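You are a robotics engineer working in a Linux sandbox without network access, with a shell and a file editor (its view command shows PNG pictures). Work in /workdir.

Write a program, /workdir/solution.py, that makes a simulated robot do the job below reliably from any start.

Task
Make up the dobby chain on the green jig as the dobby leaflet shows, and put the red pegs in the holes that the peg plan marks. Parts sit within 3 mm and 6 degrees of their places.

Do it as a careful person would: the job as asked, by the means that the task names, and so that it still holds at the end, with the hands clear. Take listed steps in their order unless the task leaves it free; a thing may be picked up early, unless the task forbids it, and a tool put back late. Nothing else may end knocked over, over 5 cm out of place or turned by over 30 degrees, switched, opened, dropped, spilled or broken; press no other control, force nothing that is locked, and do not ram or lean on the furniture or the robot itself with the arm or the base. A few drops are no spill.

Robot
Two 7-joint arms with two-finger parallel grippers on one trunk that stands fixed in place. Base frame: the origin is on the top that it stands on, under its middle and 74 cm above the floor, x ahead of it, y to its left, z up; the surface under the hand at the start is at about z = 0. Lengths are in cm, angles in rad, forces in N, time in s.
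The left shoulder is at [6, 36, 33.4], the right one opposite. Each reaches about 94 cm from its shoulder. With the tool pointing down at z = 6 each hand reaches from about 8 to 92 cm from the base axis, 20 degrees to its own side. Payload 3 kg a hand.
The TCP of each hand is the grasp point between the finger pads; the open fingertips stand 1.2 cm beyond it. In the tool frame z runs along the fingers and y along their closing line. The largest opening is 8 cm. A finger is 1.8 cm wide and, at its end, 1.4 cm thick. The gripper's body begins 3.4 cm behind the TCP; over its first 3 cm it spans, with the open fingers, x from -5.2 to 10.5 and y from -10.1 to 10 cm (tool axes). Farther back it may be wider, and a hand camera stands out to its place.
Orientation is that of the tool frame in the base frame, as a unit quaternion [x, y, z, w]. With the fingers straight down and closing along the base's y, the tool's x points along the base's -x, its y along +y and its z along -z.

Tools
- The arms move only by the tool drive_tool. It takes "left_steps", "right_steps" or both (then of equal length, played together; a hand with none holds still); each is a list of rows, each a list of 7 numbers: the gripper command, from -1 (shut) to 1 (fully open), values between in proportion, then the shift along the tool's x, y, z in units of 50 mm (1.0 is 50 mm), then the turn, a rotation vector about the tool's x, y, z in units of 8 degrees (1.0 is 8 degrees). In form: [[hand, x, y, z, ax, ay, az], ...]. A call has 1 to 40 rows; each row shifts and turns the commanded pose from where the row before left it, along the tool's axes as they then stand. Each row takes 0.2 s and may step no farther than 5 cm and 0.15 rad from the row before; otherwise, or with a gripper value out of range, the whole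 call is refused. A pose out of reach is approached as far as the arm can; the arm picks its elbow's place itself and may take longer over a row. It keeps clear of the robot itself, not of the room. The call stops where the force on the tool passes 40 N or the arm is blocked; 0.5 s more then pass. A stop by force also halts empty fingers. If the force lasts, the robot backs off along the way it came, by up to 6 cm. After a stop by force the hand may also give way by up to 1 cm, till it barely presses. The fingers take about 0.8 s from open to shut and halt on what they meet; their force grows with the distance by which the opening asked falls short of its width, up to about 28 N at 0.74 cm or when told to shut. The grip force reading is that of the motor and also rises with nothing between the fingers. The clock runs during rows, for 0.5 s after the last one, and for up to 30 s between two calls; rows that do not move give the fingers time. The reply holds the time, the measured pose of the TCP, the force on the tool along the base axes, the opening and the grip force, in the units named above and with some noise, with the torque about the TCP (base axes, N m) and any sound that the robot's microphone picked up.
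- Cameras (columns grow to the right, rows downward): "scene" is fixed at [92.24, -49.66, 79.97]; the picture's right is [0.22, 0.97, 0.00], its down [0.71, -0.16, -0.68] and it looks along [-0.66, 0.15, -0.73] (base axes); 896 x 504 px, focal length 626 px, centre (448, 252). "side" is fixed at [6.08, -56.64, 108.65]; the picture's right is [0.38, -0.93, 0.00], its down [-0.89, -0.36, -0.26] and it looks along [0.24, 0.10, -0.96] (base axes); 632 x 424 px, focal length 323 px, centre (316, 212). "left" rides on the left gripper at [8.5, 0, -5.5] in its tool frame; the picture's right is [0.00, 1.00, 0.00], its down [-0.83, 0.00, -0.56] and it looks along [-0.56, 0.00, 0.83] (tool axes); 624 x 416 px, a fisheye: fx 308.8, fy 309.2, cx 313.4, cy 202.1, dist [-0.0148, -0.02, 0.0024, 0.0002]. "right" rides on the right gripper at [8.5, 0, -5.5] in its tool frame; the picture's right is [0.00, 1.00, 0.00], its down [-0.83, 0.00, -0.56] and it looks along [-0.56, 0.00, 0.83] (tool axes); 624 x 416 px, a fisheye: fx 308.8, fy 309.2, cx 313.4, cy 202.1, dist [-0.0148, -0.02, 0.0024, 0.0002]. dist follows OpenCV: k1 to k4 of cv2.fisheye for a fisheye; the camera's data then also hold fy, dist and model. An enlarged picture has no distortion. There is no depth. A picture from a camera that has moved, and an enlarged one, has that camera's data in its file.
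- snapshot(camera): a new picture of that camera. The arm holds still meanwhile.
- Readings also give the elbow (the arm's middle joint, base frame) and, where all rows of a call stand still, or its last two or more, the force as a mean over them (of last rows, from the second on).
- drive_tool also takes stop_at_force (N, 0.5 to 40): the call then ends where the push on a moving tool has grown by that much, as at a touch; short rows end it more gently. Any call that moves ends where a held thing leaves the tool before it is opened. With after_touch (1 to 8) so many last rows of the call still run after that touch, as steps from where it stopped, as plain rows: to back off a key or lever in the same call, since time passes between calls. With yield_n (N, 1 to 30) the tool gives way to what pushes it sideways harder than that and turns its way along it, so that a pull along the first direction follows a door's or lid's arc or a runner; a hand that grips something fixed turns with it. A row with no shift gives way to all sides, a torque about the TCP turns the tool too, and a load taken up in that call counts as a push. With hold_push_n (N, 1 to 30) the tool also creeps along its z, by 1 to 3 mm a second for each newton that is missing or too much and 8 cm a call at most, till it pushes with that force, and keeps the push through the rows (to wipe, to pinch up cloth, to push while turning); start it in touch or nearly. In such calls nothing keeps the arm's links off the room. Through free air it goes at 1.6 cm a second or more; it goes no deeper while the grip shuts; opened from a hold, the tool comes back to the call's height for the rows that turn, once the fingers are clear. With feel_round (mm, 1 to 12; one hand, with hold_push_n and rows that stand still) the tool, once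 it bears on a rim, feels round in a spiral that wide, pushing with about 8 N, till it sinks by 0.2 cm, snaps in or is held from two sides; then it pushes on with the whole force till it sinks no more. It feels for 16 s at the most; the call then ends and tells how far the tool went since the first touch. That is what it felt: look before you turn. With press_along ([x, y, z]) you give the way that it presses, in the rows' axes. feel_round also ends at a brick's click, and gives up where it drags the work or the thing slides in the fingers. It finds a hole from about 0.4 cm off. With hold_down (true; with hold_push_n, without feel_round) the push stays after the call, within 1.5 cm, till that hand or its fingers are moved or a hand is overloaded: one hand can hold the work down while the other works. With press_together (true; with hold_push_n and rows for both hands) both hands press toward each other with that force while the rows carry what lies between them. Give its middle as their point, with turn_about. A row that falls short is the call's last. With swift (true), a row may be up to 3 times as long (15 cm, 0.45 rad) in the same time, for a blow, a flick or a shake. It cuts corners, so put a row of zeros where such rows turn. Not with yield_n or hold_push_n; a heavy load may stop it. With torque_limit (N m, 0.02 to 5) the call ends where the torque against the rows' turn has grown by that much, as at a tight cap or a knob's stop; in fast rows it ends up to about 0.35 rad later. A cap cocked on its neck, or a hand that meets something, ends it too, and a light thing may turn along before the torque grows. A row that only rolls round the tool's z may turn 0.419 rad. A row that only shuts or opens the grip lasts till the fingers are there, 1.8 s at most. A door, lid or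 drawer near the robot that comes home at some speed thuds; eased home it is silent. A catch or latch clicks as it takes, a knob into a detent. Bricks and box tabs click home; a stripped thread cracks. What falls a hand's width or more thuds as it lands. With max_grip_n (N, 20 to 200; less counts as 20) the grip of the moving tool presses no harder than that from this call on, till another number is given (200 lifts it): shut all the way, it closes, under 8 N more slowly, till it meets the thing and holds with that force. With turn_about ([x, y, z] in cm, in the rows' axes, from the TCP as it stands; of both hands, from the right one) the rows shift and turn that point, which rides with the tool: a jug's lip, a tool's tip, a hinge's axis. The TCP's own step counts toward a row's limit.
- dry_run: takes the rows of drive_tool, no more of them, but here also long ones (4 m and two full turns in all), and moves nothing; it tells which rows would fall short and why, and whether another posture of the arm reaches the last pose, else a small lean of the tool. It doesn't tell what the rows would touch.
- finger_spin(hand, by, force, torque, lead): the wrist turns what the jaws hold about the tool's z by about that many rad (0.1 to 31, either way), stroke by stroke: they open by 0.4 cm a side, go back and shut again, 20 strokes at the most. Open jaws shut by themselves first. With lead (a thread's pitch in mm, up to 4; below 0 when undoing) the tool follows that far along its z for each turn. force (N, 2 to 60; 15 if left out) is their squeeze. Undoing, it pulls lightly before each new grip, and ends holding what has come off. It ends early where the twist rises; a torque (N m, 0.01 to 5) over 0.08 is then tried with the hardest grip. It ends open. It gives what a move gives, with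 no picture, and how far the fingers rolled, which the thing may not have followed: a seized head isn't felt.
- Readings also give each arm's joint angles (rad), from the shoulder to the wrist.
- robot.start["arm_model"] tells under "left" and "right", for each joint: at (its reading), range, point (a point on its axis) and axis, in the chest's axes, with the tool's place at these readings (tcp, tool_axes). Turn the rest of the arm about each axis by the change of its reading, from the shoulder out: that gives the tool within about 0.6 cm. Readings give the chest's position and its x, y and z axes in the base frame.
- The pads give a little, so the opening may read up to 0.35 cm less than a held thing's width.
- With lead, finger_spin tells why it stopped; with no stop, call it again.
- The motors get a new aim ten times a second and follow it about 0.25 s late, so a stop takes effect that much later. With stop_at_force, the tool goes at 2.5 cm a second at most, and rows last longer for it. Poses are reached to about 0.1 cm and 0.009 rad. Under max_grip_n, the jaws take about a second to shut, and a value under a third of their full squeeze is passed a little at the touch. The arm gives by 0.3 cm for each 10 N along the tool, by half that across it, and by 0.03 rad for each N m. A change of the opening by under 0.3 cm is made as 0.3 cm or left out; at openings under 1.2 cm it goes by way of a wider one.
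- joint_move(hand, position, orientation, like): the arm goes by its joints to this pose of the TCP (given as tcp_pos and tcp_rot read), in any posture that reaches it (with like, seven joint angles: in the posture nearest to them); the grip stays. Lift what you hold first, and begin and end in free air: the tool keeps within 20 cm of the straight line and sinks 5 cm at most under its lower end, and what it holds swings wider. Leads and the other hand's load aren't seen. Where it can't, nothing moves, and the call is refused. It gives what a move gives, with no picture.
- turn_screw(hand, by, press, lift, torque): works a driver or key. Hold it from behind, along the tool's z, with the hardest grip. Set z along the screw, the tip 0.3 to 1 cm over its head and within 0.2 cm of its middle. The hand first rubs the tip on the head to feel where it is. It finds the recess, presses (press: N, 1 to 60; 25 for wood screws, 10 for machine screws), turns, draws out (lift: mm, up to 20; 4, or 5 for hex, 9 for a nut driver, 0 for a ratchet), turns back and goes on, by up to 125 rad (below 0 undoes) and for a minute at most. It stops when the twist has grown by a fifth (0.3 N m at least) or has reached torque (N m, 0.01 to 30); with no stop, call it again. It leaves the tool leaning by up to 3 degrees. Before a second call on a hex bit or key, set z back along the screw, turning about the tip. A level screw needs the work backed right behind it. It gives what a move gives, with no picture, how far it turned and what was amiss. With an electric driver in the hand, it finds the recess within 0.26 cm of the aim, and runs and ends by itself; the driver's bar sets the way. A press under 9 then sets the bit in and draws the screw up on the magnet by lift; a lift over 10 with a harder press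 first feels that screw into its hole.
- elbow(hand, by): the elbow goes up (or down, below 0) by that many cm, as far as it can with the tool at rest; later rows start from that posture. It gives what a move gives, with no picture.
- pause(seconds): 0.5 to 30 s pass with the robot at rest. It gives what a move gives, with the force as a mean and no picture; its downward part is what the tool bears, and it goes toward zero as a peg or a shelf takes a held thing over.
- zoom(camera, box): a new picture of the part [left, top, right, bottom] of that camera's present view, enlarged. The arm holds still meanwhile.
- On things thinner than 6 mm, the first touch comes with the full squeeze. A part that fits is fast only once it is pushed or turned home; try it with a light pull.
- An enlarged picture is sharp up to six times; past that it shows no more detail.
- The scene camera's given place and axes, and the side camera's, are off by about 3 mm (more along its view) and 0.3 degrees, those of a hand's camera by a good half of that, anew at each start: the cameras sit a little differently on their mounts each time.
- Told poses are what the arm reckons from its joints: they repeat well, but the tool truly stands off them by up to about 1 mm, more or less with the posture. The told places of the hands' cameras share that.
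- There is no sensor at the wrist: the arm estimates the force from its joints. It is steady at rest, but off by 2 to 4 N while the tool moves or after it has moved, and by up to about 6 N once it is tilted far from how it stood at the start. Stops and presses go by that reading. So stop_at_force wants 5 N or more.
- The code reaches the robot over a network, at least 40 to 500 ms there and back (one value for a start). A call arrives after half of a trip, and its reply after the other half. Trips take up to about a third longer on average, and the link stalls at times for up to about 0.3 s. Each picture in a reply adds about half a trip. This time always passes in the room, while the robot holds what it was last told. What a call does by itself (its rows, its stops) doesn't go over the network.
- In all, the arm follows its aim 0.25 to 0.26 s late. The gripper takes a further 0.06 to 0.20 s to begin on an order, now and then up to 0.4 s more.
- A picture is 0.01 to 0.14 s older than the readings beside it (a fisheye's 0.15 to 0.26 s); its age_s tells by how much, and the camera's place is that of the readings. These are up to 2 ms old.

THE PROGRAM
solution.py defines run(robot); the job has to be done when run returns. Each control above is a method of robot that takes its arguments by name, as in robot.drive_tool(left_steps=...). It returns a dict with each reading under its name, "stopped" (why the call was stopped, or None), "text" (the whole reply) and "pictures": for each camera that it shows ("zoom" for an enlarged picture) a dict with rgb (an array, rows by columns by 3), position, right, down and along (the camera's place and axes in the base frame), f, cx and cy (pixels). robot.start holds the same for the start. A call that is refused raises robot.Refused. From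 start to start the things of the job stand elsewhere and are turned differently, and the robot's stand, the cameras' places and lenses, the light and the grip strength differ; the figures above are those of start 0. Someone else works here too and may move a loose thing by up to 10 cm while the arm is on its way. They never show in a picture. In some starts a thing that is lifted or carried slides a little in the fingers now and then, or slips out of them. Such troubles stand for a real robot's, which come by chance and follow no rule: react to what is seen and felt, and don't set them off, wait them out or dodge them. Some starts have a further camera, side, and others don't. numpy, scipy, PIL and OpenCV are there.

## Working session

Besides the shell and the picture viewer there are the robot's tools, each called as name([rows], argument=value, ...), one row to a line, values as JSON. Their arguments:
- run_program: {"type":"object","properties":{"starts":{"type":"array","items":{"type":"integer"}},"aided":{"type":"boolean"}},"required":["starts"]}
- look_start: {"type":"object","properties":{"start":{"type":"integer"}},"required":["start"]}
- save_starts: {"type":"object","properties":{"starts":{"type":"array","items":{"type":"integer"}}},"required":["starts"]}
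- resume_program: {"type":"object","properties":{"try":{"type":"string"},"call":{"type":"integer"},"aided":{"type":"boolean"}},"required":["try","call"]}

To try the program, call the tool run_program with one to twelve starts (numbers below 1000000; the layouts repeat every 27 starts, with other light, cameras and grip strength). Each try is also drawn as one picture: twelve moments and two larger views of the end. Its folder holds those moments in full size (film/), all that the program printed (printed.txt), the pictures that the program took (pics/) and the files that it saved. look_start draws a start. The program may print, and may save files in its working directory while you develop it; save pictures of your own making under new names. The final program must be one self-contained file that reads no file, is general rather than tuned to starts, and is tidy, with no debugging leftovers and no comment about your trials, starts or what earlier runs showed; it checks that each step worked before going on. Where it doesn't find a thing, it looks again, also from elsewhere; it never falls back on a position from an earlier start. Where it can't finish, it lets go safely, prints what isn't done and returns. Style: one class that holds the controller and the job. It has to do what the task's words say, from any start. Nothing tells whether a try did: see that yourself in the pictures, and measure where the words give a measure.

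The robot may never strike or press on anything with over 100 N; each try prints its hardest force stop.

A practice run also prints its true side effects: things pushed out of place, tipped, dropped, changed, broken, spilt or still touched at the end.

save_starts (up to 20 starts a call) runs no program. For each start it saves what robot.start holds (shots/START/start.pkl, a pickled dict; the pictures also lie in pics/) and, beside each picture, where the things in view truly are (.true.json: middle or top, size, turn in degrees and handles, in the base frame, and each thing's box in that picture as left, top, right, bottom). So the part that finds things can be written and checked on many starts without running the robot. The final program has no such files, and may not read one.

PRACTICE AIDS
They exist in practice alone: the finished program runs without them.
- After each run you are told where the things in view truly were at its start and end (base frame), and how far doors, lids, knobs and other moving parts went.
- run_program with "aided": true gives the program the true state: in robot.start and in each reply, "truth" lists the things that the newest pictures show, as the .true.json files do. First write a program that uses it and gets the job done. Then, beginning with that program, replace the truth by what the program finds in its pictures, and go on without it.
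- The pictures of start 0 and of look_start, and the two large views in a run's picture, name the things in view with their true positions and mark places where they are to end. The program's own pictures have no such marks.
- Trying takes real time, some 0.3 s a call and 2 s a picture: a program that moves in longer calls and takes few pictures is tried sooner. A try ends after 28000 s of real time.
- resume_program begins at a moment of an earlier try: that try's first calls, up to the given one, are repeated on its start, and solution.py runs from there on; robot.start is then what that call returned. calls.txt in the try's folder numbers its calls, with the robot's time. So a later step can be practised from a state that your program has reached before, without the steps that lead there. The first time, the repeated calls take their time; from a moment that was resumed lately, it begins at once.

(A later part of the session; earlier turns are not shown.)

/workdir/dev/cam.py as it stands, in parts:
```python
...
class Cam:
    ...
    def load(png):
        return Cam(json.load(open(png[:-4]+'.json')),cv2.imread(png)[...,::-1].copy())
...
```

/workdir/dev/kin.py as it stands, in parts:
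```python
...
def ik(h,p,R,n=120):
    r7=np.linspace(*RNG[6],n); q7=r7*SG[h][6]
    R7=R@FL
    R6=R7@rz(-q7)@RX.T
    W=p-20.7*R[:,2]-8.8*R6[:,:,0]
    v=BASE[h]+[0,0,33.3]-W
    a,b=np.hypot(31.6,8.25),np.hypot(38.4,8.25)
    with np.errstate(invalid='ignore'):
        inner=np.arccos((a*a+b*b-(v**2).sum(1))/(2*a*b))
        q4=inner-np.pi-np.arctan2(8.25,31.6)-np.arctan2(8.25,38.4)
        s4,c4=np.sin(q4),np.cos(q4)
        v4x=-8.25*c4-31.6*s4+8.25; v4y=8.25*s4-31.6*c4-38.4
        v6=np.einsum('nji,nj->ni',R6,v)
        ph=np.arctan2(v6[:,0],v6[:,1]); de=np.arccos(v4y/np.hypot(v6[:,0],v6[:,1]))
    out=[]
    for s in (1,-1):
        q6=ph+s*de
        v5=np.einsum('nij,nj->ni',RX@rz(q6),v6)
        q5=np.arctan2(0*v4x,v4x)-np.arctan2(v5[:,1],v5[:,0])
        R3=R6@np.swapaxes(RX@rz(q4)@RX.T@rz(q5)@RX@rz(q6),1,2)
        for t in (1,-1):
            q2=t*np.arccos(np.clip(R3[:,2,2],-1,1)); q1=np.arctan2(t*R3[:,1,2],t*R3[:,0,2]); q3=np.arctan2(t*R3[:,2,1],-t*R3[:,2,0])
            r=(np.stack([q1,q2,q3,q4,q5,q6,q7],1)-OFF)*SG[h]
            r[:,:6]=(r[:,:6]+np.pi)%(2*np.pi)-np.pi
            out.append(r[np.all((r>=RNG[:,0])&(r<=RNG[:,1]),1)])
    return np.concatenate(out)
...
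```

View /workdir/dev/v.png

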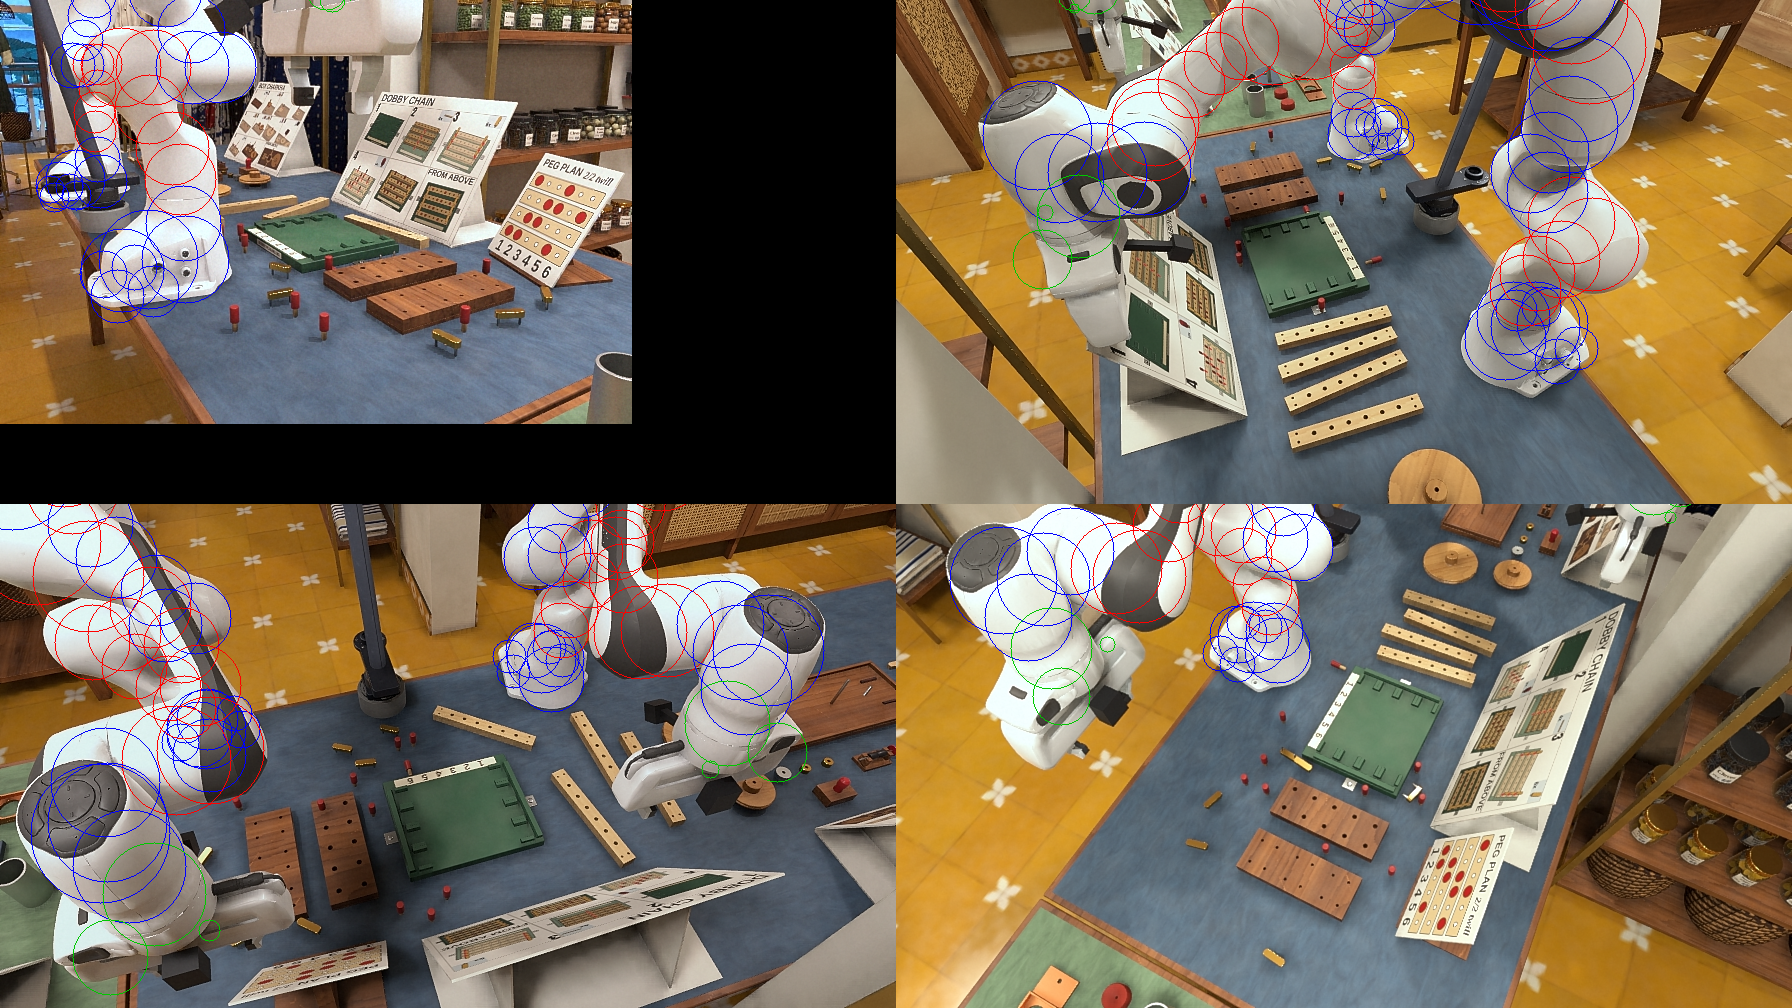

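```bash
mkdir -p /workdir/src; cd /workdir/src; cat > 10_head.py <<'EOF'
"""Make up the dobby chain on the green jig and peg it as the peg plan shows.

Lengths are in cm and poses are 4x4 matrices in the base frame.
"""
from itertools import product
from types import SimpleNamespace as Record

import cv2
import numpy as np
from scipy import ndimage
from scipy.spatial.distance import cdist
from scipy.spatial.transform import Rotation


# ---------------------------------------------------------------- geometry

def shift(x=0.0, y=0.0, z=0.0):
    pose = np.eye(4)
    pose[:3, 3] = x, y, z
    return pose


def turn(axis, degrees):
    i, j = {"x": (1, 2), "y": (2, 0), "z": (0, 1)}[axis]
    pose = np.eye(4)
    pose[i, i] = pose[j, j] = np.cos(np.radians(degrees))
    pose[j, i] = np.sin(np.radians(degrees))
    pose[i, j] = -pose[j, i]
    return pose


def inverse(pose):
    return np.linalg.inv(pose)


def carry(pose, points):
    """Points of a frame, or of a stack of frames, in the parent frame."""
    return np.asarray(points) @ np.swapaxes(pose[..., :3, :3], -1, -2) + pose[..., None, :3, 3]


def unit(vectors):
    return vectors / np.maximum(np.linalg.norm(vectors, axis=-1, keepdims=True), 1e-9)


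def difference(start, goal):
    """Shift and rotation vector, in base axes, from one pose to another."""
    spin = goal[..., :3, :3] @ np.swapaxes(start[..., :3, :3], -1, -2)
    return goal[..., :3, 3] - start[..., :3, 3], Rotation.from_matrix(spin).as_rotvec()


def between(start, goal, count):
    """Evenly spaced poses from start to goal, both included."""
    way, spin = difference(start, goal)
    share = np.linspace(0, 1, count)[:, None]
    poses = np.tile(start, (count, 1, 1))
    poses[:, :3, 3] += share * way
    poses[:, :3, :3] = Rotation.from_rotvec(share * spin).as_matrix() @ start[:3, :3]
    return poses


def lattice(*axes):
    return np.array(list(product(*axes)), float)


def box(pose, half, rounding=0.0):
    return Record(pose=pose, half=np.array(half, float) - rounding, rounding=rounding)


def block(xs, ys, zs, rounding=0.0):
    """A box along the axes, given by its limits."""
    limits = np.array([xs, ys, zs], float)
    return box(shift(*limits.mean(1)), np.ptp(limits, axis=1) / 2, rounding)


def moved(pose, boxes):
    return [Record(pose=pose @ b.pose, half=b.half, rounding=b.rounding) for b in boxes]


def box_distance(points, boxes, reach=np.inf):
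    """Signed distance of each point to the nearest box; boxes beyond reach may be left out."""
    flat = points.reshape(-1, 3)
    low, high = flat.min(0), flat.max(0)
    nearest = np.full(len(flat), 1e3)
    for b in boxes:
        axes, centre = b.pose[:3, :3], b.pose[:3, 3]
        extent = np.abs(axes) @ b.half + b.rounding + reach
        if np.all(centre + extent > low) and np.all(centre - extent < high):
            over = np.abs((flat - centre) @ axes) - b.half
            outside = np.maximum(over, 0)
            distance = np.sqrt(np.einsum("ij,ij->i", outside, outside))
            inside = distance == 0
            distance[inside] = over[inside].max(1)
            np.minimum(nearest, distance - b.rounding, out=nearest)
    return nearest.reshape(points.shape[:-1])


def clearance(poses, balls, boxes):
    """For each pose of a body made of balls (x, y, z, radius), its least distance to the boxes."""
    return (box_distance(carry(poses, balls[:, :3]), boxes, 8.0) - balls[:, 3]).min(-1)


def balls_at(points, radius):
    return np.c_[points, np.full(len(points), radius)]


EOF
cat > 20_robot.py <<'EOF'
# ---------------------------------------------------------------- the robot

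HANDS = ("right", "left")
OTHER = {"right": "left", "left": "right"}
MIRROR = {"right": np.eye(4), "left": np.diag([1.0, -1, 1, 1])}
DOWN = np.diag([-1.0, 1, -1, 1])
ARM_BASE = shift(6, -36, 0.1)
# Modified Denavit-Hartenberg rows (a, d, alpha) of the right arm; the left is its mirror image.
DH = ((0, 33.3, 0), (0, 0, -90), (0, 31.6, 90), (8.25, 0, 90), (-8.25, 38.4, -90), (0, 0, 90),
      (8.8, 0, 90))
JOINT_FRAMES = [turn("x", alpha) @ shift(a, 0, d) for a, d, alpha in DH]
JOINT_SIGN = np.array([1, 1, 1, -1, 1, -1, 1.0])
JOINT_ZERO = np.array([0, 0, 0, 0, 0, np.pi, 0])
JOINT_RANGE = np.array([[-2.862, -1.727, -2.862, 0.105, -2.862, -0.575, -3.647],
                        [2.862, 1.727, 2.862, 3.036, 2.862, 3.124, 2.076]])
FLANGE_TO_TOOL = shift(z=20.7) @ turn("z", 180)
PARKED = np.array([-1.5, -0.4, 0, 2.4, 0, 1.1, -1.5])
CAMERA_TILT = 34.2
CAMERA_MOUNT = shift(8.5, 0, -5.5) @ turn("y", -CAMERA_TILT) @ turn("z", 90)
FINGER_TIP = 1.2

# The arm's links as balls: link, centre in that link's frame, radius.
ARM_BALLS = np.array([
    (0, 0, 0, 3, 7.3), (0, 0, 0, 9, 6.2), (0, -6, 0, 4, 8.0), (0, -12, 0, 3, 7.0),
    (1, 0, 0, -17, 5.7), (1, 0, -1, -12, 5.7), (1, 0, -4, -6, 5.3), (1, 0, -7.5, 0, 5.7),
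    (1, 0, -3, 0, 5.7), (2, 0, 0, 3, 5.7), (2, 0, 0, 7.5, 5.7), (2, 0, -6, 4, 5.3),
    (2, 0, -12, 1, 5.7), (2, 0, -17, 0, 5.7), (3, 0, 0, -10, 5.7), (3, 2, 1, -6, 5.5),
    (3, 8.25, 6, 0, 5.5), (3, 8.25, 2, 0, 5.5), (3, 5, 4, -3, 5.3), (4, 0, 0, 2, 5.5),
    (4, 0, 0, 6, 5.5), (4, -4, 3, 4, 5.3), (4, -8.25, 9.5, 0, 5.7), (4, -7, 6, 1, 5.5),
    (5, 0, 0, -22, 5.7), (5, 0, 3, -18, 5.0), (5, 0, 7, -14, 3.8), (5, 0, 8.5, -10, 3.5),
    (5, 0, 9, -6, 3.8), (5, 0, 8, 0, 5.0), (5, 0, 5, 0, 5.0), (6, 0, 0, 1, 4.8),
    (6, 4.5, 0, 1, 5.0), (6, 8.8, 4, 0, 5.2), (6, 8.8, -1, 0, 4.6)])
ARM_LINK, ARM_RADIUS = ARM_BALLS[:, 0].astype(int), ARM_BALLS[:, 4]
# The gripper's body, wrist and camera in the tool frame.
PALM_BALLS = np.vstack([
    balls_at(lattice((-1, 1), np.linspace(-9.2, 9.2, 15), (-4.4,)), 1.05),
    balls_at(lattice((0,), np.linspace(-8.2, 8.2, 9), (-6.5, -9.5)), 2.25),
    balls_at(lattice((-4.4,), (-0.8, 0.8), (-5.3, -7.5)), 1.0),
    [(0, 0, -13, 4.6), (0, 0, -17, 4.6), (0, 6, -13.5, 3.2), (0, -6, -13.5, 3.2),
     (9.3, 0, -6.6, 2.4), (6.3, 0, -8, 1.3), (3.5, 0, -9.3, 1.6)]])
# The whole hand in few balls, for long moves.
COARSE_HAND = np.vstack([
    balls_at(lattice((0,), (-7.5, -2.5, 2.5, 7.5), (-6.3, -11.5)), 3.7),
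    balls_at(lattice((0,), (-4.5, 0, 4.5), (-1.0,)), 2.6),
    [(0, 0, -16, 4.8), (9.3, 0, -6.6, 2.4), (5, 0, -8.6, 2.0), (-3.8, 0, -6.4, 2.6)]])
# The table, the camera mast between the arms and the arms' own feet.
FIXTURES = [
    block((-60, 130), (-200, 200), (-30, 0)),
    block((-5, 6), (-5.5, 5.5), (-6, 10.5), 5.4), block((-10, 7.5), (-3, 3), (4, 12)),
    box(shift(-6.6, 0, 40) @ turn("y", -12.4), (2.6, 2.6, 34), 2.0),
    block((-22, -4), (-10, 10), (60, 80)),
    block((-10, 4.5), (26.3, 45.7), (-1, 2.5)), block((-10, 4.5), (-45.7, -26.3), (-1, 2.5)),
    block((-12, 13.3), (28.7, 43.3), (-8, 12), 7.2), block((-12, 13.3), (-43.3, -28.7), (-8, 12), 7.2)]


def finger_balls(opening):
    """Points all over the two fingers at this opening."""
    x, depth, z, side = lattice(np.linspace(-0.9, 0.9, 4), (0, 0.5, 1),
                                np.linspace(FINGER_TIP, -3.4, 8), (-1, 1)).T
    thickness = np.minimum(1.45 + 0.32 * (FINGER_TIP - z), 2.65)
    return balls_at(np.c_[x, side * (opening / 2 + depth * thickness), z], 0.0)


def hand_balls(opening):
    return np.vstack([PALM_BALLS, finger_balls(opening)])


def about_z(angles):
    poses = np.tile(np.eye(4), (len(angles), 1, 1))
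    poses[:, 0, 0] = poses[:, 1, 1] = np.cos(angles)
    poses[:, 1, 0] = np.sin(angles)
    poses[:, 0, 1] = -poses[:, 1, 0]
    return poses


def link_frames(hand, postures):
    """Frames of links 0 to 7 and of the tool, for each row of joint readings."""
    angles = np.atleast_2d(postures) * JOINT_SIGN + JOINT_ZERO
    frames = [np.tile(MIRROR[hand] @ ARM_BASE, (len(angles), 1, 1))]
    for joint, fixed in enumerate(JOINT_FRAMES):
        frames.append(frames[-1] @ fixed @ about_z(angles[:, joint]))
    frames.append(frames[-1] @ FLANGE_TO_TOOL @ MIRROR[hand])
    return np.stack(frames, 1)


def arm_points(frames):
    frames = frames[:, ARM_LINK]
    return np.einsum("nbij,bj->nbi", frames[..., :3, :3], ARM_BALLS[:, 1:4]) + frames[..., :3, 3]


def whole_arm(hand, posture):
    """An arm with its hand as balls in the base frame."""
    frames = link_frames(hand, posture)
    points = np.vstack([arm_points(frames)[0], carry(frames[0, 8], COARSE_HAND[:, :3])])
    return np.c_[points, np.r_[ARM_RADIUS, COARSE_HAND[:, 3]]]


def ball_gap(points, radii, balls):
    """For each set of balls in a stack, the least gap to a set of fixed balls."""
    gaps = cdist(points.reshape(-1, 3), balls[:, :3]) - balls[:, 3]
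    return (gaps.min(1).reshape(points.shape[:2]) - radii).min(1)


def limit_margin(postures):
    return np.minimum(postures - JOINT_RANGE[0], JOINT_RANGE[1] - postures).min(-1)


def postures_for(hand, tool, samples=60):
    """Joint readings that give this tool pose, in closed form for sampled wrist rolls."""
    flange = inverse(ARM_BASE) @ MIRROR[hand] @ tool @ MIRROR[hand] @ inverse(FLANGE_TO_TOOL)
    q7 = np.linspace(*JOINT_RANGE[:, 6], samples)
    wrist = flange @ about_z(-q7) @ inverse(JOINT_FRAMES[6])
    shoulder = (inverse(wrist) @ [0, 0, 33.3, 1])[:, :3]
    upper, lower = np.hypot(31.6, 8.25), np.hypot(38.4, 8.25)
    found = []
    with np.errstate(invalid="ignore"):
        elbow = np.arccos((upper ** 2 + lower ** 2 - (shoulder ** 2).sum(1)) / (2 * upper * lower))
        q4 = elbow - np.pi - np.arctan2(8.25, 31.6) - np.arctan2(8.25, 38.4)
        across = 8.25 - 8.25 * np.cos(q4) - 31.6 * np.sin(q4)
        along = 8.25 * np.sin(q4) - 31.6 * np.cos(q4) - 38.4
        spread = np.arccos(along / np.hypot(shoulder[:, 0], shoulder[:, 1]))
        for wrist_side in (1, -1):
            q6 = np.arctan2(shoulder[:, 0], shoulder[:, 1]) + wrist_side * spread
            sixth = JOINT_FRAMES[5] @ about_z(q6)
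            seen = np.einsum("nij,nj->ni", sixth[:, :3, :3], shoulder)
            q5 = np.arctan2(0, across) - np.arctan2(seen[:, 1], seen[:, 0])
            forearm = JOINT_FRAMES[3] @ about_z(q4) @ JOINT_FRAMES[4] @ about_z(q5) @ sixth
            third = wrist[:, :3, :3] @ np.swapaxes(forearm[:, :3, :3], 1, 2)
            for side in (1, -1):
                q1 = np.arctan2(side * third[:, 1, 2], side * third[:, 0, 2])
                q2 = side * np.arccos(np.clip(third[:, 2, 2], -1, 1))
                q3 = np.arctan2(side * third[:, 2, 1], -side * third[:, 2, 0])
                postures = (np.c_[q1, q2, q3, q4, q5, q6, q7] - JOINT_ZERO) * JOINT_SIGN
                postures[:, :6] = (postures[:, :6] + np.pi) % (2 * np.pi) - np.pi
                found.append(postures[limit_margin(postures) > 0.05])
    return np.concatenate(found)


def follow(hand, postures, tool):
    """Where the least joint motion takes these postures on the way to a nearby tool pose.

    A posture that can't get there comes back as NaN.
    """
    postures = np.array(postures, ndmin=2)
    goal = MIRROR[hand] @ tool @ MIRROR[hand]
    for _ in range(30):
        frames = link_frames("right", postures)
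        way, spin = difference(frames[:, 8], goal)
        error = np.c_[way, 30 * spin]
        size = np.linalg.norm(error, axis=1, keepdims=True)
        if size.max() < 0.05:
            break
        axes = frames[:, 1:8, :3, 2] * JOINT_SIGN[:, None]
        levers = frames[:, 8:, :3, 3] - frames[:, 1:8, :3, 3]
        rates = np.concatenate([np.cross(axes, levers), 30 * axes], 2)
        step = error * np.minimum(1, 2.5 / np.maximum(size, 1e-9))
        damped = np.swapaxes(rates, 1, 2) @ rates + 2.0 * np.eye(6)
        postures += (rates @ np.linalg.solve(damped, step[..., None]))[..., 0]
    postures[(size[:, 0] > 0.1) | (limit_margin(postures) < 0.04)] = np.nan
    return postures


def self_clearance(frames, arm, palm):
    """Room left between an arm's far and near links, less what its controller keeps."""
    def gap(points, radii, links):
        chosen = np.isin(ARM_LINK, links)
        distance = np.linalg.norm(points[:, :, None] - arm[:, None, chosen], axis=-1)
        return (distance - radii[:, None] - ARM_RADIUS[chosen]).min((1, 2))

    wrist = ARM_LINK >= 5
    low_palm = COARSE_HAND[:, 2] > -10
    return np.min([gap(arm[:, wrist], ARM_RADIUS[wrist], (0, 1, 2)) - 2.0,
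                   gap(palm, COARSE_HAND[:, 3], (0, 1, 2)) - 4.0,
                   gap(palm[:, low_palm], COARSE_HAND[low_palm, 3], (3, 4, 5))], 0)


def awkwardness(postures):
    """A cost that prefers an upright arm with a straight wrist, away from the joint limits."""
    q = np.atleast_2d(postures)
    return (0.5 * q[:, 2] ** 2 + 0.3 * q[:, 4] ** 2 + 0.1 * q[:, 0] ** 2 + 0.05 * (q[:, 6] + 0.8) ** 2
            + 12 * np.maximum(0, 0.3 - limit_margin(q)) + 3 * np.maximum(0, 0.8 - q[:, 3]))


EOF
cat > /workdir/dev/t1.py <<'EOF'
import sys,pickle,time
exec(open('src/10_head.py').read()+open('src/20_robot.py').read())
np.set_printoptions(precision=3,suppress=True,linewidth=150)
for s in (0,1,12):
    st=pickle.load(open(f'shots/{s}/start.pkl','rb'))
    for h in HANDS:
        q=np.array(st[h+'_joint angles']); T=link_frames(h,q)[0,8]
        print(T[:3,3],st[h+'_tcp_pos'],Rotation.from_matrix(T[:3,:3]).as_quat(),st[h+'_tcp_rot'])
        t=time.time(); Q=postures_for(h,T); t1=time.time()
        print(len(Q),np.abs(link_frames(h,Q)[:,8]-T).max(),np.abs(Q-q).max(1).min(),t1-t)
        Q2=follow(h,Q,shift(z=7)@T); print(np.isnan(Q2[:,0]).sum(),time.time()-t1)
        C=T@CAMERA_MOUNT; p=st['pictures'][h]; print(C[:3].T.round(2).tolist(),p['right'],p['down'],p['along'],p['position'])
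for q,t,stp in pickle.load(open('runs/010_start11/guard.pkl','rb')):
    F=link_frames('right',q); print(self_clearance(F,arm_points(F),carry(F[:,8],COARSE_HAND[:,:3])),end=' ')
print(st['pictures']['left'].keys())
EOF
cd /workdir; python3 dev/t1.py
```

```text
[  6.983 -78.035  24.361] [6.95, -78.02, 24.37] [ 0.     1.    -0.001  0.   ] [0.0, 1.0, -0.001, 0.0]
29 5.684341886080802e-14 0.09337512590305744 0.0012073516845703125
0 0.003087282180786133
[[0.0, 1.0, -0.0], [0.83, 0.0, 0.56], [0.56, -0.0, -0.83], [-1.52, -78.02, 29.86]] [ 0.     1.    -0.003] [0.826 0.001 0.563] [ 0.563 -0.003 -0.826] [ -1.59 -78.01  29.84]
[55.423 -7.913 33.295] [55.37, -7.91, 33.29] [-0.     1.     0.    -0.001] [0.0, 1.0, 0.0, -0.001]
20 7.105427357601002e-14 0.14372203069539635 0.0013074874877929688
0 0.0027761459350585938
[[-0.0, 1.0, 0.0], [0.83, 0.0, 0.56], [0.56, 0.0, -0.83], [46.93, -7.92, 38.81]] [-0.001  1.    -0.   ] [0.827 0.001 0.562] [ 0.562  0.    -0.827] [46.88 -7.89 38.85]
[ 58.594 -22.711  33.096] [58.6, -22.72, 33.06] [-0.     1.     0.001  0.001] [0.0, 1.0, 0.0, 0.001]
34 1.5631940186722204e-13 0.7961203431592717 0.0011196136474609375
0 0.002834796905517578
[[-0.0, 1.0, 0.0], [0.83, -0.0, 0.56], [0.56, 0.0, -0.83], [50.09, -22.72, 38.58]] [-0.     1.     0.001] [ 0.826 -0.     0.564] [ 0.564  0.001 -0.826] [ 50.11 -22.74  38.53]
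[60.188 35.532 28.52 ] [60.21, 35.53, 28.48] [0.001 1.    0.    0.   ] [0.0, 1.0, 0.0, 0.0]
34 1.4921397450962104e-13 0.7825857008693621 0.0009069442749023438
0 0.0027909278869628906
[[0.0, 1.0, 0.0], [0.83, -0.0, 0.56], [0.56, -0.0, -0.83], [51.69, 35.54, 34.02]] [-0.  1.  0.] [0.827 0.    0.563] [ 0.563  0.    -0.827] [51.62 35.58 34.06]
[ 57.917 -33.714  30.873] [57.91, -33.78, 30.81] [-0.  1.  0.  0.] [0.0, 1.0, 0.0, 0.0]
33 5.684341886080802e-14 0.09835405199694632 0.0009555816650390625
0 0.002577543258666992
[[-0.0, 1.0, 0.0], [0.83, -0.0, 0.56], [0.56, 0.0, -0.83], [49.41, -33.71, 36.37]] [ 0.001  1.    -0.002] [0.828 0.001 0.56 ] [ 0.56  -0.002 -0.828] [ 49.42 -33.78  36.33]
[62.807 24.175 25.066] [62.8, 24.19, 25.08] [-0.001  1.    -0.     0.   ] [0.0, 1.0, 0.0, 0.0]
31 6.039613253960852e-14 0.07960589226233823 0.0009377002716064453
0 0.002529144287109375
[[-0.0, 1.0, -0.0], [0.83, 0.0, 0.56], [0.56, 0.0, -0.83], [54.31, 24.16, 30.56]] [ 0.     1.    -0.001] [0.828 0.    0.561] [ 0.561 -0.001 -0.828] [54.26 24.14 30.64]
[-1.003] [-1.851] [-0.607] [-0.802] [-1.132] [-0.537] [-0.198] [-1.073] [-0.806] [-0.051] [-0.183] [-0.16] dict_keys(['position', 'right', 'down', 'along', 'f', 'cx', 'cy', 'fy', 'dist', 'model', 'age_s', 'rgb'])
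```

```bash
cd /workdir/src; python3 - <<'EOF'
s=open('20_robot.py').read()
s=s.replace('''                found.append(postures[limit_margin(postures) > 0.05])
    return np.concatenate(found)
''','''                found.append(postures[limit_margin(postures) > 0.05])
    found = np.concatenate(found)
    found = found[np.argsort(awkwardness(found))]
    if len(found) > 1:
        # With the forearm square to the tool the roll samples skip the upright postures.
        middles = (found[0] + found[1:6]) / 2
        middles = middles[np.abs(middles - found[0]).max(1) < 1.1]
        found = np.vstack([found, follow(hand, middles, tool)])
    return found[np.isfinite(found[:, 0])]
''')
s=s.replace('''    goal = MIRROR[hand] @ tool @ MIRROR[hand]
    for _ in range(30):''','''    if not len(postures):
        return postures
    goal = MIRROR[hand] @ tool @ MIRROR[hand]
    for _ in range(30):''')
open('20_robot.py','w').write(s)
EOF
cat > 30_camera.py <<'EOF'
# ---------------------------------------------------------------- cameras

def make_view(picture):
    left, _, right = np.linalg.svd([picture["right"], picture["down"], picture["along"]])
    return Record(rgb=picture.get("rgb"), origin=np.array(picture["position"], float), axes=left @ right,
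                  focal=np.array([picture["f"], picture.get("fy", picture["f"])], float),
                  centre=np.array([picture["cx"], picture["cy"]], float),
                  fisheye=picture["dist"] if picture.get("model") == "fisheye" else None)


def bend(view, angle):
    return 1 + sum(k * angle ** (2 * n + 2) for n, k in enumerate(view.fisheye))


def project(view, points):
    """Pixels of points; those behind the camera fall far outside the picture."""
    local = (points - view.origin) @ view.axes.T
    if view.fisheye is None:
        flat = local[..., :2] / np.maximum(local[..., 2:], 1e-3)
    else:
        off_axis = np.hypot(local[..., :1], local[..., 1:2]) + 1e-9
        angle = np.arctan2(off_axis, local[..., 2:])
        flat = local[..., :2] / off_axis * angle * bend(view, np.minimum(angle, 1.3))
    return flat * view.focal + view.centre


def rays(view, pixels):
    flat = (np.asarray(pixels, float) - view.centre) / view.focal
    if view.fisheye is None:
        local = np.concatenate([flat, np.ones_like(flat[..., :1])], -1)
    else:
        bent = np.linalg.norm(flat, axis=-1, keepdims=True) + 1e-9
        angle = bent
        for _ in range(8):
            angle = bent / bend(view, angle)
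        local = np.concatenate([flat / bent * np.sin(angle), np.cos(angle)], -1)
    return unit(local @ view.axes)


def on_level(view, pixels, height):
    """Where the rays through these pixels meet the level plane at this height."""
    way = rays(view, pixels)
    return view.origin + way * (height - view.origin[2]) / np.minimum(way[..., 2:], -1e-3)


def hidden(origin, points, boxes=(), balls=()):
    """Which points lie behind a box or a ball, seen from the origin."""
    way = points - origin
    length = np.linalg.norm(way, axis=-1)
    blocked = np.zeros(length.shape, bool)
    for b in boxes:
        start = (origin - b.pose[:3, 3]) @ b.pose[:3, :3]
        step = way @ b.pose[:3, :3] + 1e-9
        half = b.half + b.rounding
        first, second = (-half - start) / step, (half - start) / step
        enter, leave = np.minimum(first, second).max(-1), np.maximum(first, second).min(-1)
        blocked |= (enter < leave) & (leave > 0) & (enter < 1 - 0.15 / length)
    for *centre, radius in balls:
        share = np.clip(way @ (centre - origin) / length ** 2, 0, 1)
        blocked |= np.linalg.norm(origin + share[..., None] * way - centre, axis=-1) < radius
    return blocked


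def camera_poses(point, distance, leans):
    """Tool poses from which the hand's camera looks at a point, the easiest first."""
    poses = []
    for lean, side, yaw in product(leans, range(0, 360, 45), range(-150, 181, 30)):
        if lean or not side:
            attitude = turn("z", side) @ turn("y", lean) @ turn("z", yaw - side) @ DOWN
            camera = shift(*point) @ attitude @ turn("z", 90) @ shift(z=-distance)
            tool = camera @ inverse(CAMERA_MOUNT)
            poses.append((lean + 0.15 * abs(yaw) + 20 * tool[2, 2], tool))
    return [tool for _, tool in sorted(poses, key=lambda entry: entry[0])]


EOF
cat > 60_motion.py <<'EOF'
# ---------------------------------------------------------------- controller and job

class DobbyChain:
    """Drives the two arms and does the job. A step that fails raises RuntimeError."""

    def __init__(self, robot):
        self.robot = robot
        self.reading = robot.start
        self.random = np.random.default_rng(0)
        self.opening = dict.fromkeys(HANDS, 8.0)
        self.load = dict.fromkeys(HANDS)
        self.camera_error = {hand: np.zeros(3) for hand in HANDS}
        self.tall = list(UNSEEN_CARDS)
        self.views = []

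    # ------------------------------------------------------------ readings and plain moves

    def call(self, control, **arguments):
        try:
            self.reading = getattr(self.robot, control)(**arguments)
        except self.robot.Refused as refusal:
            raise RuntimeError(f"{control} was refused: {refusal}") from refusal
        return self.reading

    def tool(self, hand):
        pose = shift(*self.reading[f"{hand}_tcp_pos"])
        pose[:3, :3] = Rotation.from_quat(self.reading[f"{hand}_tcp_rot"]).as_matrix()
        return pose

    def posture(self, hand):
        return np.array(self.reading[f"{hand}_joint angles"])

    def width(self, hand):
        return self.reading[f"{hand}_width"]

    def rows(self, hand, goal, step):
        """Rows of drive_tool for a straight line from where the tool is."""
        start = self.tool(hand)
        way, spin = difference(start, goal)
        count = int(max(np.linalg.norm(way) / step, np.linalg.norm(spin) / min(0.13, step / 8))) + 1
        poses = between(start, goal, count + 1)
        steps = inverse(poses[:-1]) @ poses[1:]
        turns = Rotation.from_matrix(steps[:, :3, :3]).as_rotvec(degrees=True)
        return np.c_[np.full(count, self.opening[hand] / 4 - 1), steps[:, :3, 3] / 5, turns / 8].tolist()

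    def line(self, hand, goal, step=2.5, **guard):
        """Go straight to a pose; tells whether nothing stopped the hand."""
        rows = self.rows(hand, goal, step)
        for first in range(0, len(rows), 40):
            if self.call("drive_tool", **{f"{hand}_steps": rows[first:first + 40]}, **guard)["stopped"]:
                return False
        way, spin = difference(self.tool(hand), goal)
        return np.linalg.norm(way) < 0.5 and np.linalg.norm(spin) < 0.05

    def set_fingers(self, hand, opening):
        self.opening[hand] = opening
        self.call("drive_tool", **{f"{hand}_steps": [[opening / 4 - 1, 0, 0, 0, 0, 0, 0]]})

    # ------------------------------------------------------------ moves through the room

    def room(self, hand, postures, other=None, load=None):
        """Clearance to spare in each posture for a long move; below zero there is too little."""
        frames = link_frames(hand, postures)
        balls = COARSE_HAND if load is None else np.vstack([COARSE_HAND, load])
        arm, palm = arm_points(frames), carry(frames[:, 8], balls[:, :3])
        points = np.concatenate([arm[:, ARM_LINK > 1], palm], 1)
        radii = np.r_[ARM_RADIUS[ARM_LINK > 1], balls[:, 3]]
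        other = whole_arm(OTHER[hand], PARKED if other is None else other)
        return np.min([(box_distance(points, FIXTURES + AIRWAY + self.tall, 12) - radii).min(1) - 1.5,
                       ball_gap(points, radii, other) - 2.0,
                       self_clearance(frames, arm, palm[:, :len(COARSE_HAND)])], 0)

    def route(self, hand, goal):
        """Postures from here to the goal with clear straight stretches between (RRT-Connect)."""
        start, other = self.posture(hand), self.posture(OTHER[hand])
        load = self.load_balls(hand)
        ends = self.room(hand, [start, goal], other, load)

        def extend(first, second):
            path = np.linspace(first, second, int(np.abs(second - first).max() / 0.04) + 2)
            # Close to its ends a path needs no more room than they have.
            wanted = np.min([np.minimum(1.5, spare - 0.3 + 3 * np.abs(path - end).max(1))
                             for spare, end in zip(ends, (start, goal))], 0)
            blocked = np.flatnonzero(self.room(hand, path, other, load) < wanted)
            return (second, True) if not len(blocked) else (path[max(blocked[0] - 2, 0)], False)

        def grow(tree, aim):
            branch = min(tree, key=lambda b: np.square(b[-1] - aim).sum())
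            reached, arrived = extend(branch[-1], aim)
            tree.append(branch + [reached])
            return arrived

        trees = [[start]], [[goal]]
        for attempt in range(600):
            near, far = trees[::1 if attempt % 2 else -1]
            if attempt:
                aim = start + (goal - start) * self.random.random()
                aim = aim + self.random.normal(0, min(0.15 + attempt / 60, 1.3), 7)
                grow(near, np.clip(aim, JOINT_RANGE[0] + 0.15, JOINT_RANGE[1] - 0.15))
            if grow(far, near[-1][-1]):
                break
        else:
            raise RuntimeError(f"no clear way for the {hand} arm")
        path = trees[0][-1] + trees[1][-1][-2::-1]
        if len(path) > 2:
            path = [q for pair in zip(path, path[1:]) for q in np.linspace(*pair, 4)[:-1]] + [goal]
        kept = [0]
        while kept[-1] < len(path) - 1:
            later = range(len(path) - 1, kept[-1] + 1, -1)
            kept.append(next((n for n in later if extend(path[kept[-1]], path[n])[1]), kept[-1] + 1))
        return [path[n] for n in kept[1:]]

    def hop(self, hand, goal):
        """One straight stretch in joint space, halved while the tool would swing wide or dip."""
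        start = self.posture(hand)
        tools = link_frames(hand, np.linspace(start, goal, 9))[:, 8]
        points = tools[:, :3, 3]
        swing = np.linalg.norm(points - np.linspace(points[0], points[-1], 9), axis=1).max()
        dip = points[[0, -1], 2].min() - points[:, 2].min()
        if swing > 14 or dip > 3 or np.abs(goal - start).max() > 2.8:
            self.hop(hand, (start + goal) / 2)
            return self.hop(hand, goal)
        reading = self.call("joint_move", hand=hand, position=points[-1].tolist(), like=goal.tolist(),
                            orientation=Rotation.from_matrix(tools[-1, :3, :3]).as_quat().tolist())
        if reading["stopped"] or np.abs(self.posture(hand) - goal).max() > 0.4:
            raise RuntimeError(f"the {hand} arm did not get where it was sent")

    def travel(self, hand, goal, alone=True):
        """Take an arm to a posture; unless the two work together, the other one parks first."""
        if alone:
            self.travel(OTHER[hand], PARKED, alone=False)
        if np.abs(self.posture(hand) - goal).max() > (0.2 if goal is PARKED else 0.005):
            for posture in self.route(hand, goal):
                self.hop(hand, posture)

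    def easiest(self, hand, postures):
        distance = np.abs(postures - self.posture(hand)).max(1)
        return int(np.argmin(awkwardness(postures) + 0.15 * distance))

    def free_posture(self, hand, tool):
        """A posture for this tool pose that a long move may end in, or None."""
        postures = postures_for(hand, tool)
        if len(postures):
            postures = postures[self.room(hand, postures, load=self.load_balls(hand)) > 1.0]
        return postures[self.easiest(hand, postures)] if len(postures) else None

    def load_balls(self, hand):
        return None

EOF
cat > /workdir/dev/exp_survey.py <<'EOF'
    def snap(self,hand,tag,zoom=None):
        self.call('pause',seconds=0.5)
        r=self.call('snapshot',camera=hand) if zoom is None else self.call('zoom',camera=hand,box=zoom)
        pic=r['pictures'][hand if zoom is None else 'zoom']
        self.log.append(dict(tag=tag,hand=hand,pic=pic,reading={k:v for k,v in r.items() if k not in('pictures','text','arm_model')}))
        return make_view(pic)
    def look(self,point,dist,tag,leans=(0,15,30)):
        hands=[self.last,OTHER[self.last]]
        P=camera_poses(point,dist,leans)
        for chunk in (P[:5],P[5:]):
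          for hand in hands:
            for tool in chunk:
                q=self.free_posture(hand,tool)
                if q is not None and awkwardness(q)[0]<2.5:
                    o=(tool@CAMERA_MOUNT)[:3,3]
                    B=np.vstack([whole_arm(OTHER[hand],PARKED),whole_arm(hand,q)[:35]])
                    if hidden(o,np.array([point],float),FIXTURES[1:],B)[0]: continue
                    self.travel(hand,q); self.last=hand
                    print(tag,hand,np.round(point),np.abs(self.posture(hand)-q).max().round(2),self.reading['time'])
                    return self.snap(hand,tag)
        print('no look',point)
UNSEEN_CARDS=[box(shift(45,0,0)@turn('y',22)@shift(15,0,15),(15,200,18))]
AIRWAY=[block((-60,130),(-200,200),(-30,6)),block((-90,-34),(-200,200),(0,150)),block((82,130),(-200,200),(0,150))]
def run(robot):
    import pickle
    s=DobbyChain(robot); s.log=[]; s.last='right'
    try:
        for h in HANDS:
            T=s.tool(h)
            if T[0,3]>30: s.line(h,shift(-4,0,42-T[2,3])@T,4)
        v=s.look((30,-22,0),60,'high')
        X,Y=np.meshgrid(np.arange(0,60,.5),np.arange(-80,50,.5),indexing='ij')
        uv=project(v,np.stack([X,Y,X*0+1.8],-1)).astype(np.float32)
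        im=cv2.remap(v.rgb,uv[...,0],uv[...,1],cv2.INTER_LINEAR).astype(np.float32)+4
        g=(np.log(im[...,1]/np.maximum(im[...,0],im[...,2]))>0.06).astype(np.float32)
        a=cv2.blur(g,(49,41)); b=cv2.blur(g,(69,61))
        sc=a-1.5*(b*69*61-a*49*41)/(69*61-49*41)
        i,j=np.unravel_index(sc.argmax(),sc.shape); jx,jy=X[i,j],Y[i,j]; print('jig',jx,jy,sc.max())
        s.look((jx,jy,1.8),30,'jig')
        for dx,dy in [(10,-12),(10,-40),(-16,-40),(-16,-14),(-16,12),(-14,34),(10,36),(10,12)]:
            s.look((jx+dx,jy+dy,0),36,'survey')
            if dy==-12:
                s.snap(s.last,'fingers',[100,220,524,416])
    except RuntimeError as e: print('ERR',e)
    for l in s.log: l['pic']=dict(l['pic']); l['pic']['rgb']=cv2.imencode('.png',l['pic']['rgb'])[1]
    pickle.dump(s.log,open('log.pkl','wb'))
EOF
cd /workdir; cat src/10_head.py src/20_robot.py src/30_camera.py src/60_motion.py dev/exp_survey.py > solution.py
cat > dev/mock.py <<'EOF'
import sys,pickle,time,numpy as np
sys.path.insert(0,'.')
import solution as S
from scipy.spatial.transform import Rotation
class Mock:
    class Refused(Exception): pass
    def __init__(s,n):
        s.start=pickle.load(open(f'shots/{n}/start.pkl','rb')); s.q={h:np.array(s.start[h+'_joint angles']) for h in S.HANDS}; s.n=0
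    def rd(s):
        r={'stopped':None,'time':s.n}
        for h in S.HANDS:
            T=S.link_frames(h,s.q[h])[0,8]
            r[h+'_tcp_pos']=T[:3,3];r[h+'_tcp_rot']=Rotation.from_matrix(T[:3,:3]).as_quat();r[h+'_joint angles']=s.q[h];r[h+'_width']=8
        return r
    def joint_move(s,hand,position,orientation,like): s.q[hand]=np.array(like); s.n+=1; return s.rd()
    def pause(s,seconds): return s.rd()
    def drive_tool(s,**k):
        for h in S.HANDS:
            for r in k.get(h+'_steps',[]):
                D=S.shift(*np.array(r[1:4])*5); D[:3,:3]=Rotation.from_rotvec(np.array(r[4:])*8,degrees=True).as_matrix()
                s.q[h]=S.follow(h,s.q[h],S.link_frames(h,s.q[h])[0,8]@D)[0]
        return s.rd()
    def snapshot(s,camera):
        r=s.rd(); r['pictures']={camera:s.start['pictures']['scene'],'zoom':s.start['pictures']['scene']}; return r
    def zoom(s,camera,box): return s.snapshot(camera)
if __name__=='__main__':
    for n in sys.argv[1:]:
        t=time.time(); S.run(Mock(int(n))); print(time.time()-t)
EOF
python3 dev/mock.py 0 1 12; rm -f log.pkl
```

```text
high right [ 30 -22   0] 0.0 4
jig 33.5 -32.5 0.9080809
jig right [ 34. -32.   2.] 0.0 5
survey right [ 44. -44.   0.] 0.0 6
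survey right [ 44. -72.   0.] 0.0 7
survey right [ 18. -72.   0.] 0.0 8
survey right [ 18. -46.   0.] 0.0 9
survey right [ 18. -20.   0.] 0.0 11
survey right [20.  2.  0.] 0.0 12
survey right [44.  4.  0.] 0.0 13
survey right [ 44. -20.   0.] 0.0 14
0.6817975044250488
high right [ 30 -22   0] 0.0 2
jig 33.0 6.5 0.8045036
jig right [33.  6.  2.] 0.0 3
survey right [43. -6.  0.] 0.0 4
survey right [ 43. -34.   0.] 0.0 5
survey right [ 17. -34.   0.] 0.0 6
survey right [17. -8.  0.] 0.0 7
survey right [17. 18.  0.] 0.0 8
survey left [19. 40.  0.] 0.0 11
survey left [43. 42.  0.] 0.0 12
survey left [43. 18.  0.] 0.0 13
0.8059654235839844
high right [ 30 -22   0] 0.0 3
jig 33.0 2.5 0.81646264
jig right [33.  2.  2.] 0.0 4
survey right [ 43. -10.   0.] 0.0 5
survey right [ 43. -38.   0.] 0.0 6
survey right [ 17. -38.   0.] 0.0 7
survey right [ 17. -12.   0.] 0.0 8
survey right [17. 14.  0.] 0.0 9
survey left [19. 36.  0.] 0.0 12
survey left [43. 38.  0.] 0.0 13
survey left [43. 14.  0.] 0.0 14
0.8409788608551025
```

run_program(starts=[0,1], aided=true)

```text
start 0: the program crashed; ended at 15 s after 7 calls; force stops 0; side effects: none; picture: runs/011_start0/film.png
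truly, at the start (base frame, cm): dobby lag middle [30.5, -15.0, 0.9], turned 3.0 degrees; dobby lag middle [29.1, -8.2, 0.9], turned 3.0 degrees; dobby lag middle [37.7, -3.0, 0.9], turned 0.0 degrees; dobby lag middle [19.4, 4.1, 0.9], turned 10.0 degrees; brass link middle [19.9, -67.0, 1.1], turned -160.0 degrees; brass link middle [20.1, -42.8, 1.1], turned -33.0 degrees; brass link middle [46.6, -66.7, 1.1], turned 80.0 degrees; brass link middle [17.7, -51.8, 1.1], turned 53.0 degrees; brass link middle [14.9, -64.7, 1.1], turned -19.0 degrees; brass link middle [28.3, -77.2, 1.1], turned 118.0 degrees; dobby peg middle [26.5, -48.4, 1.8], turned -122.0 degrees; dobby peg middle [18.4, -32.4, 0.6], turned 94.0 degrees; dobby peg middle [43.8, -45.4, 1.8], turned 15.0 degrees; dobby peg middle [48.0, -42.0, 1.8], turned 132.0 degrees; dobby peg middle [48.1, -76.0, 1.8], turned -118.0 degrees; dobby peg middle [26.9, -82.0, 1.8], turned 27.0 degrees
truly, at the end (base frame, cm): dobby lag middle [30.5, -15.0, 0.9], turned 3.0 degrees; dobby lag middle [29.1, -8.2, 0.9], turned 3.0 degrees; dobby lag middle [37.7, -3.0, 0.9], turned 0.0 degrees; dobby lag middle [19.4, 4.1, 0.9], turned 10.0 degrees; brass link middle [19.9, -67.0, 1.1], turned -160.0 degrees; brass link middle [20.1, -42.8, 1.1], turned -33.0 degrees; brass link middle [46.6, -66.7, 1.1], turned 80.0 degrees; brass link middle [17.7, -51.8, 1.1], turned 53.0 degrees; brass link middle [14.9, -64.7, 1.1], turned -19.0 degrees; brass link middle [28.3, -77.2, 1.1], turned 118.0 degrees; dobby peg middle [26.5, -48.4, 1.8], turned -122.0 degrees; dobby peg middle [18.4, -32.4, 0.6], turned 94.0 degrees; dobby peg middle [43.8, -45.4, 1.8], turned 15.0 degrees; dobby peg middle [48.0, -42.0,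 1.8], turned 132.0 degrees; dobby peg middle [48.1, -76.0, 1.8], turned -118.0 degrees; dobby peg middle [26.9, -82.0, 1.8], turned 27.0 degrees
high right [ 30 -22   0] 0.01 13.1
jig 33.0 -33.0 0.89779603
Traceback (most recent call last):
  File "solution.py", line 560, in run
    s.look((jx,jy,1.8),30,'jig')
    ~~~~~~^^^^^^^^^^^^^^^^^^^^^^
  File "solution.py", line 534, in look
    q=self.free_posture(hand,tool)
  File "solution.py", line 517, in free_posture
    return postures[self.easiest(hand, postures)] if len(postures) else None
                    ~~~~~~~~~~~~^^^^^^^^^^^^^^^^
  File "solution.py", line 509, in easiest
    distance = np.abs(postures - self.posture(hand)).max(1)
                                 ~~~~~~~~~~~~^^^^^^
  File "solution.py", line 403, in posture
    return np.array(self.reading[f"{hand}_joint angles"])
                    ~~~~~~~~~~~~^^^^^^^^^^^^^^^^^^^^^^^^
KeyError: 'right_joint angles'

start 1: the program crashed; ended at 9 s after 6 calls; force stops 0; side effects: none; picture: runs/011_start1/film.png
truly, at the start (base frame, cm): dobby lag middle [28.5, 24.2, 0.9], turned 10.0 degrees; dobby lag middle [32.4, 31.6, 0.9], turned 6.0 degrees; dobby lag middle [33.5, 37.2, 0.9], turned 0.0 degrees; dobby lag middle [23.6, 43.2, 0.9], turned -175.0 degrees; brass link middle [19.8, -2.4, 0.6], turned 32.0 degrees; brass link middle [27.0, -37.1, 1.1], turned -58.0 degrees; brass link middle [30.9, -32.5, 1.1], turned -94.0 degrees; brass link middle [31.5, -7.4, 0.6], turned 29.0 degrees; brass link middle [50.9, -24.3, 1.1], turned -41.0 degrees; brass link middle [51.0, -4.8, 1.1], turned 179.0 degrees; dobby peg middle [41.7, -7.8, 0.6], turned -4.0 degrees; dobby peg middle [44.3, 1.0, 1.8], turned -56.0 degrees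; dobby peg middle [15.1, 6.9, 1.8], turned 131.0 degrees; dobby peg middle [8.4, -8.8, 1.8], turned 136.0 degrees; dobby peg middle [16.4, -5.6, 1.8], turned 104.0 degrees; dobby peg middle [47.1, 4.7, 1.8], turned -4.0 degrees
truly, at the end (base frame, cm): dobby lag middle [28.5, 24.2, 0.9], turned 10.0 degrees; dobby lag middle [32.4, 31.6, 0.9], turned 6.0 degrees; dobby lag middle [33.5, 37.2, 0.9], turned 0.0 degrees; dobby lag middle [23.6, 43.2, 0.9], turned -175.0 degrees; brass link middle [19.8, -2.4, 0.6], turned 32.0 degrees; brass link middle [27.0, -37.1, 1.1], turned -58.0 degrees; brass link middle [30.9, -32.5, 1.1], turned -94.0 degrees; brass link middle [31.5, -7.4, 0.6], turned 29.0 degrees; brass link middle [50.9, -24.3, 1.1], turned -41.0 degrees; brass link middle [51.0, -4.8, 1.1], turned 179.0 degrees; dobby peg middle [41.7, -7.8, 0.6], turned -4.0 degrees; dobby peg middle [44.3, 1.0, 1.8], turned -56.0 degrees; dobby peg middle [15.1, 6.9, 1.8], turned 131.0 degrees; dobby peg middle [8.4, -8.8, 1.8], turned 136.0 degrees; dobby peg middle [16.4, -5.6, 1.8], turned 104.0 degrees; dobby peg middle [47.1, 4.7, 1.8], turned -4.0 degrees
high right [ 30 -22   0] 0.02 7.9
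jig 33.0 7.0 0.86648667
Traceback (most recent call last):
  File "solution.py", line 560, in run
    s.look((jx,jy,1.8),30,'jig')
    ~~~~~~^^^^^^^^^^^^^^^^^^^^^^
  File "solution.py", line 534, in look
    q=self.free_posture(hand,tool)
  File "solution.py", line 517, in free_posture
    return postures[self.easiest(hand, postures)] if len(postures) else None
                    ~~~~~~~~~~~~^^^^^^^^^^^^^^^^
  File "solution.py", line 509, in easiest
    distance = np.abs(postures - self.posture(hand)).max(1)
                                 ~~~~~~~~~~~~^^^^^^
  File "solution.py", line 403, in posture
    return np.array(self.reading[f"{hand}_joint angles"])
                    ~~~~~~~~~~~~^^^^^^^^^^^^^^^^^^^^^^^^
KeyError: 'right_joint angles'
```

```bash
ls /workdir/runs/*/ | tail -30
```

```text
film
film.png
pics
printed.txt
solution.py

/workdir/runs/010_start11/:
calls.txt
film
film.png
guard.pkl
pics
printed.txt
solution.py

/workdir/runs/011_start0/:
calls.txt
film
film.png
pics
printed.txt
solution.py

/workdir/runs/011_start1/:
calls.txt
film
film.png
pics
printed.txt
solution.py
```

```bash
cd /workdir; python3 - <<'EOF'
s=open('src/60_motion.py').read()
s=s.replace("self.reading = getattr(self.robot, control)(**arguments)","self.reading = {**self.reading, **getattr(self.robot, control)(**arguments)}")
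open('src/60_motion.py','w').write(s)
EOF
cat src/10_head.py src/20_robot.py src/30_camera.py src/60_motion.py dev/exp_survey.py > solution.py
```

```text
(no output)
```

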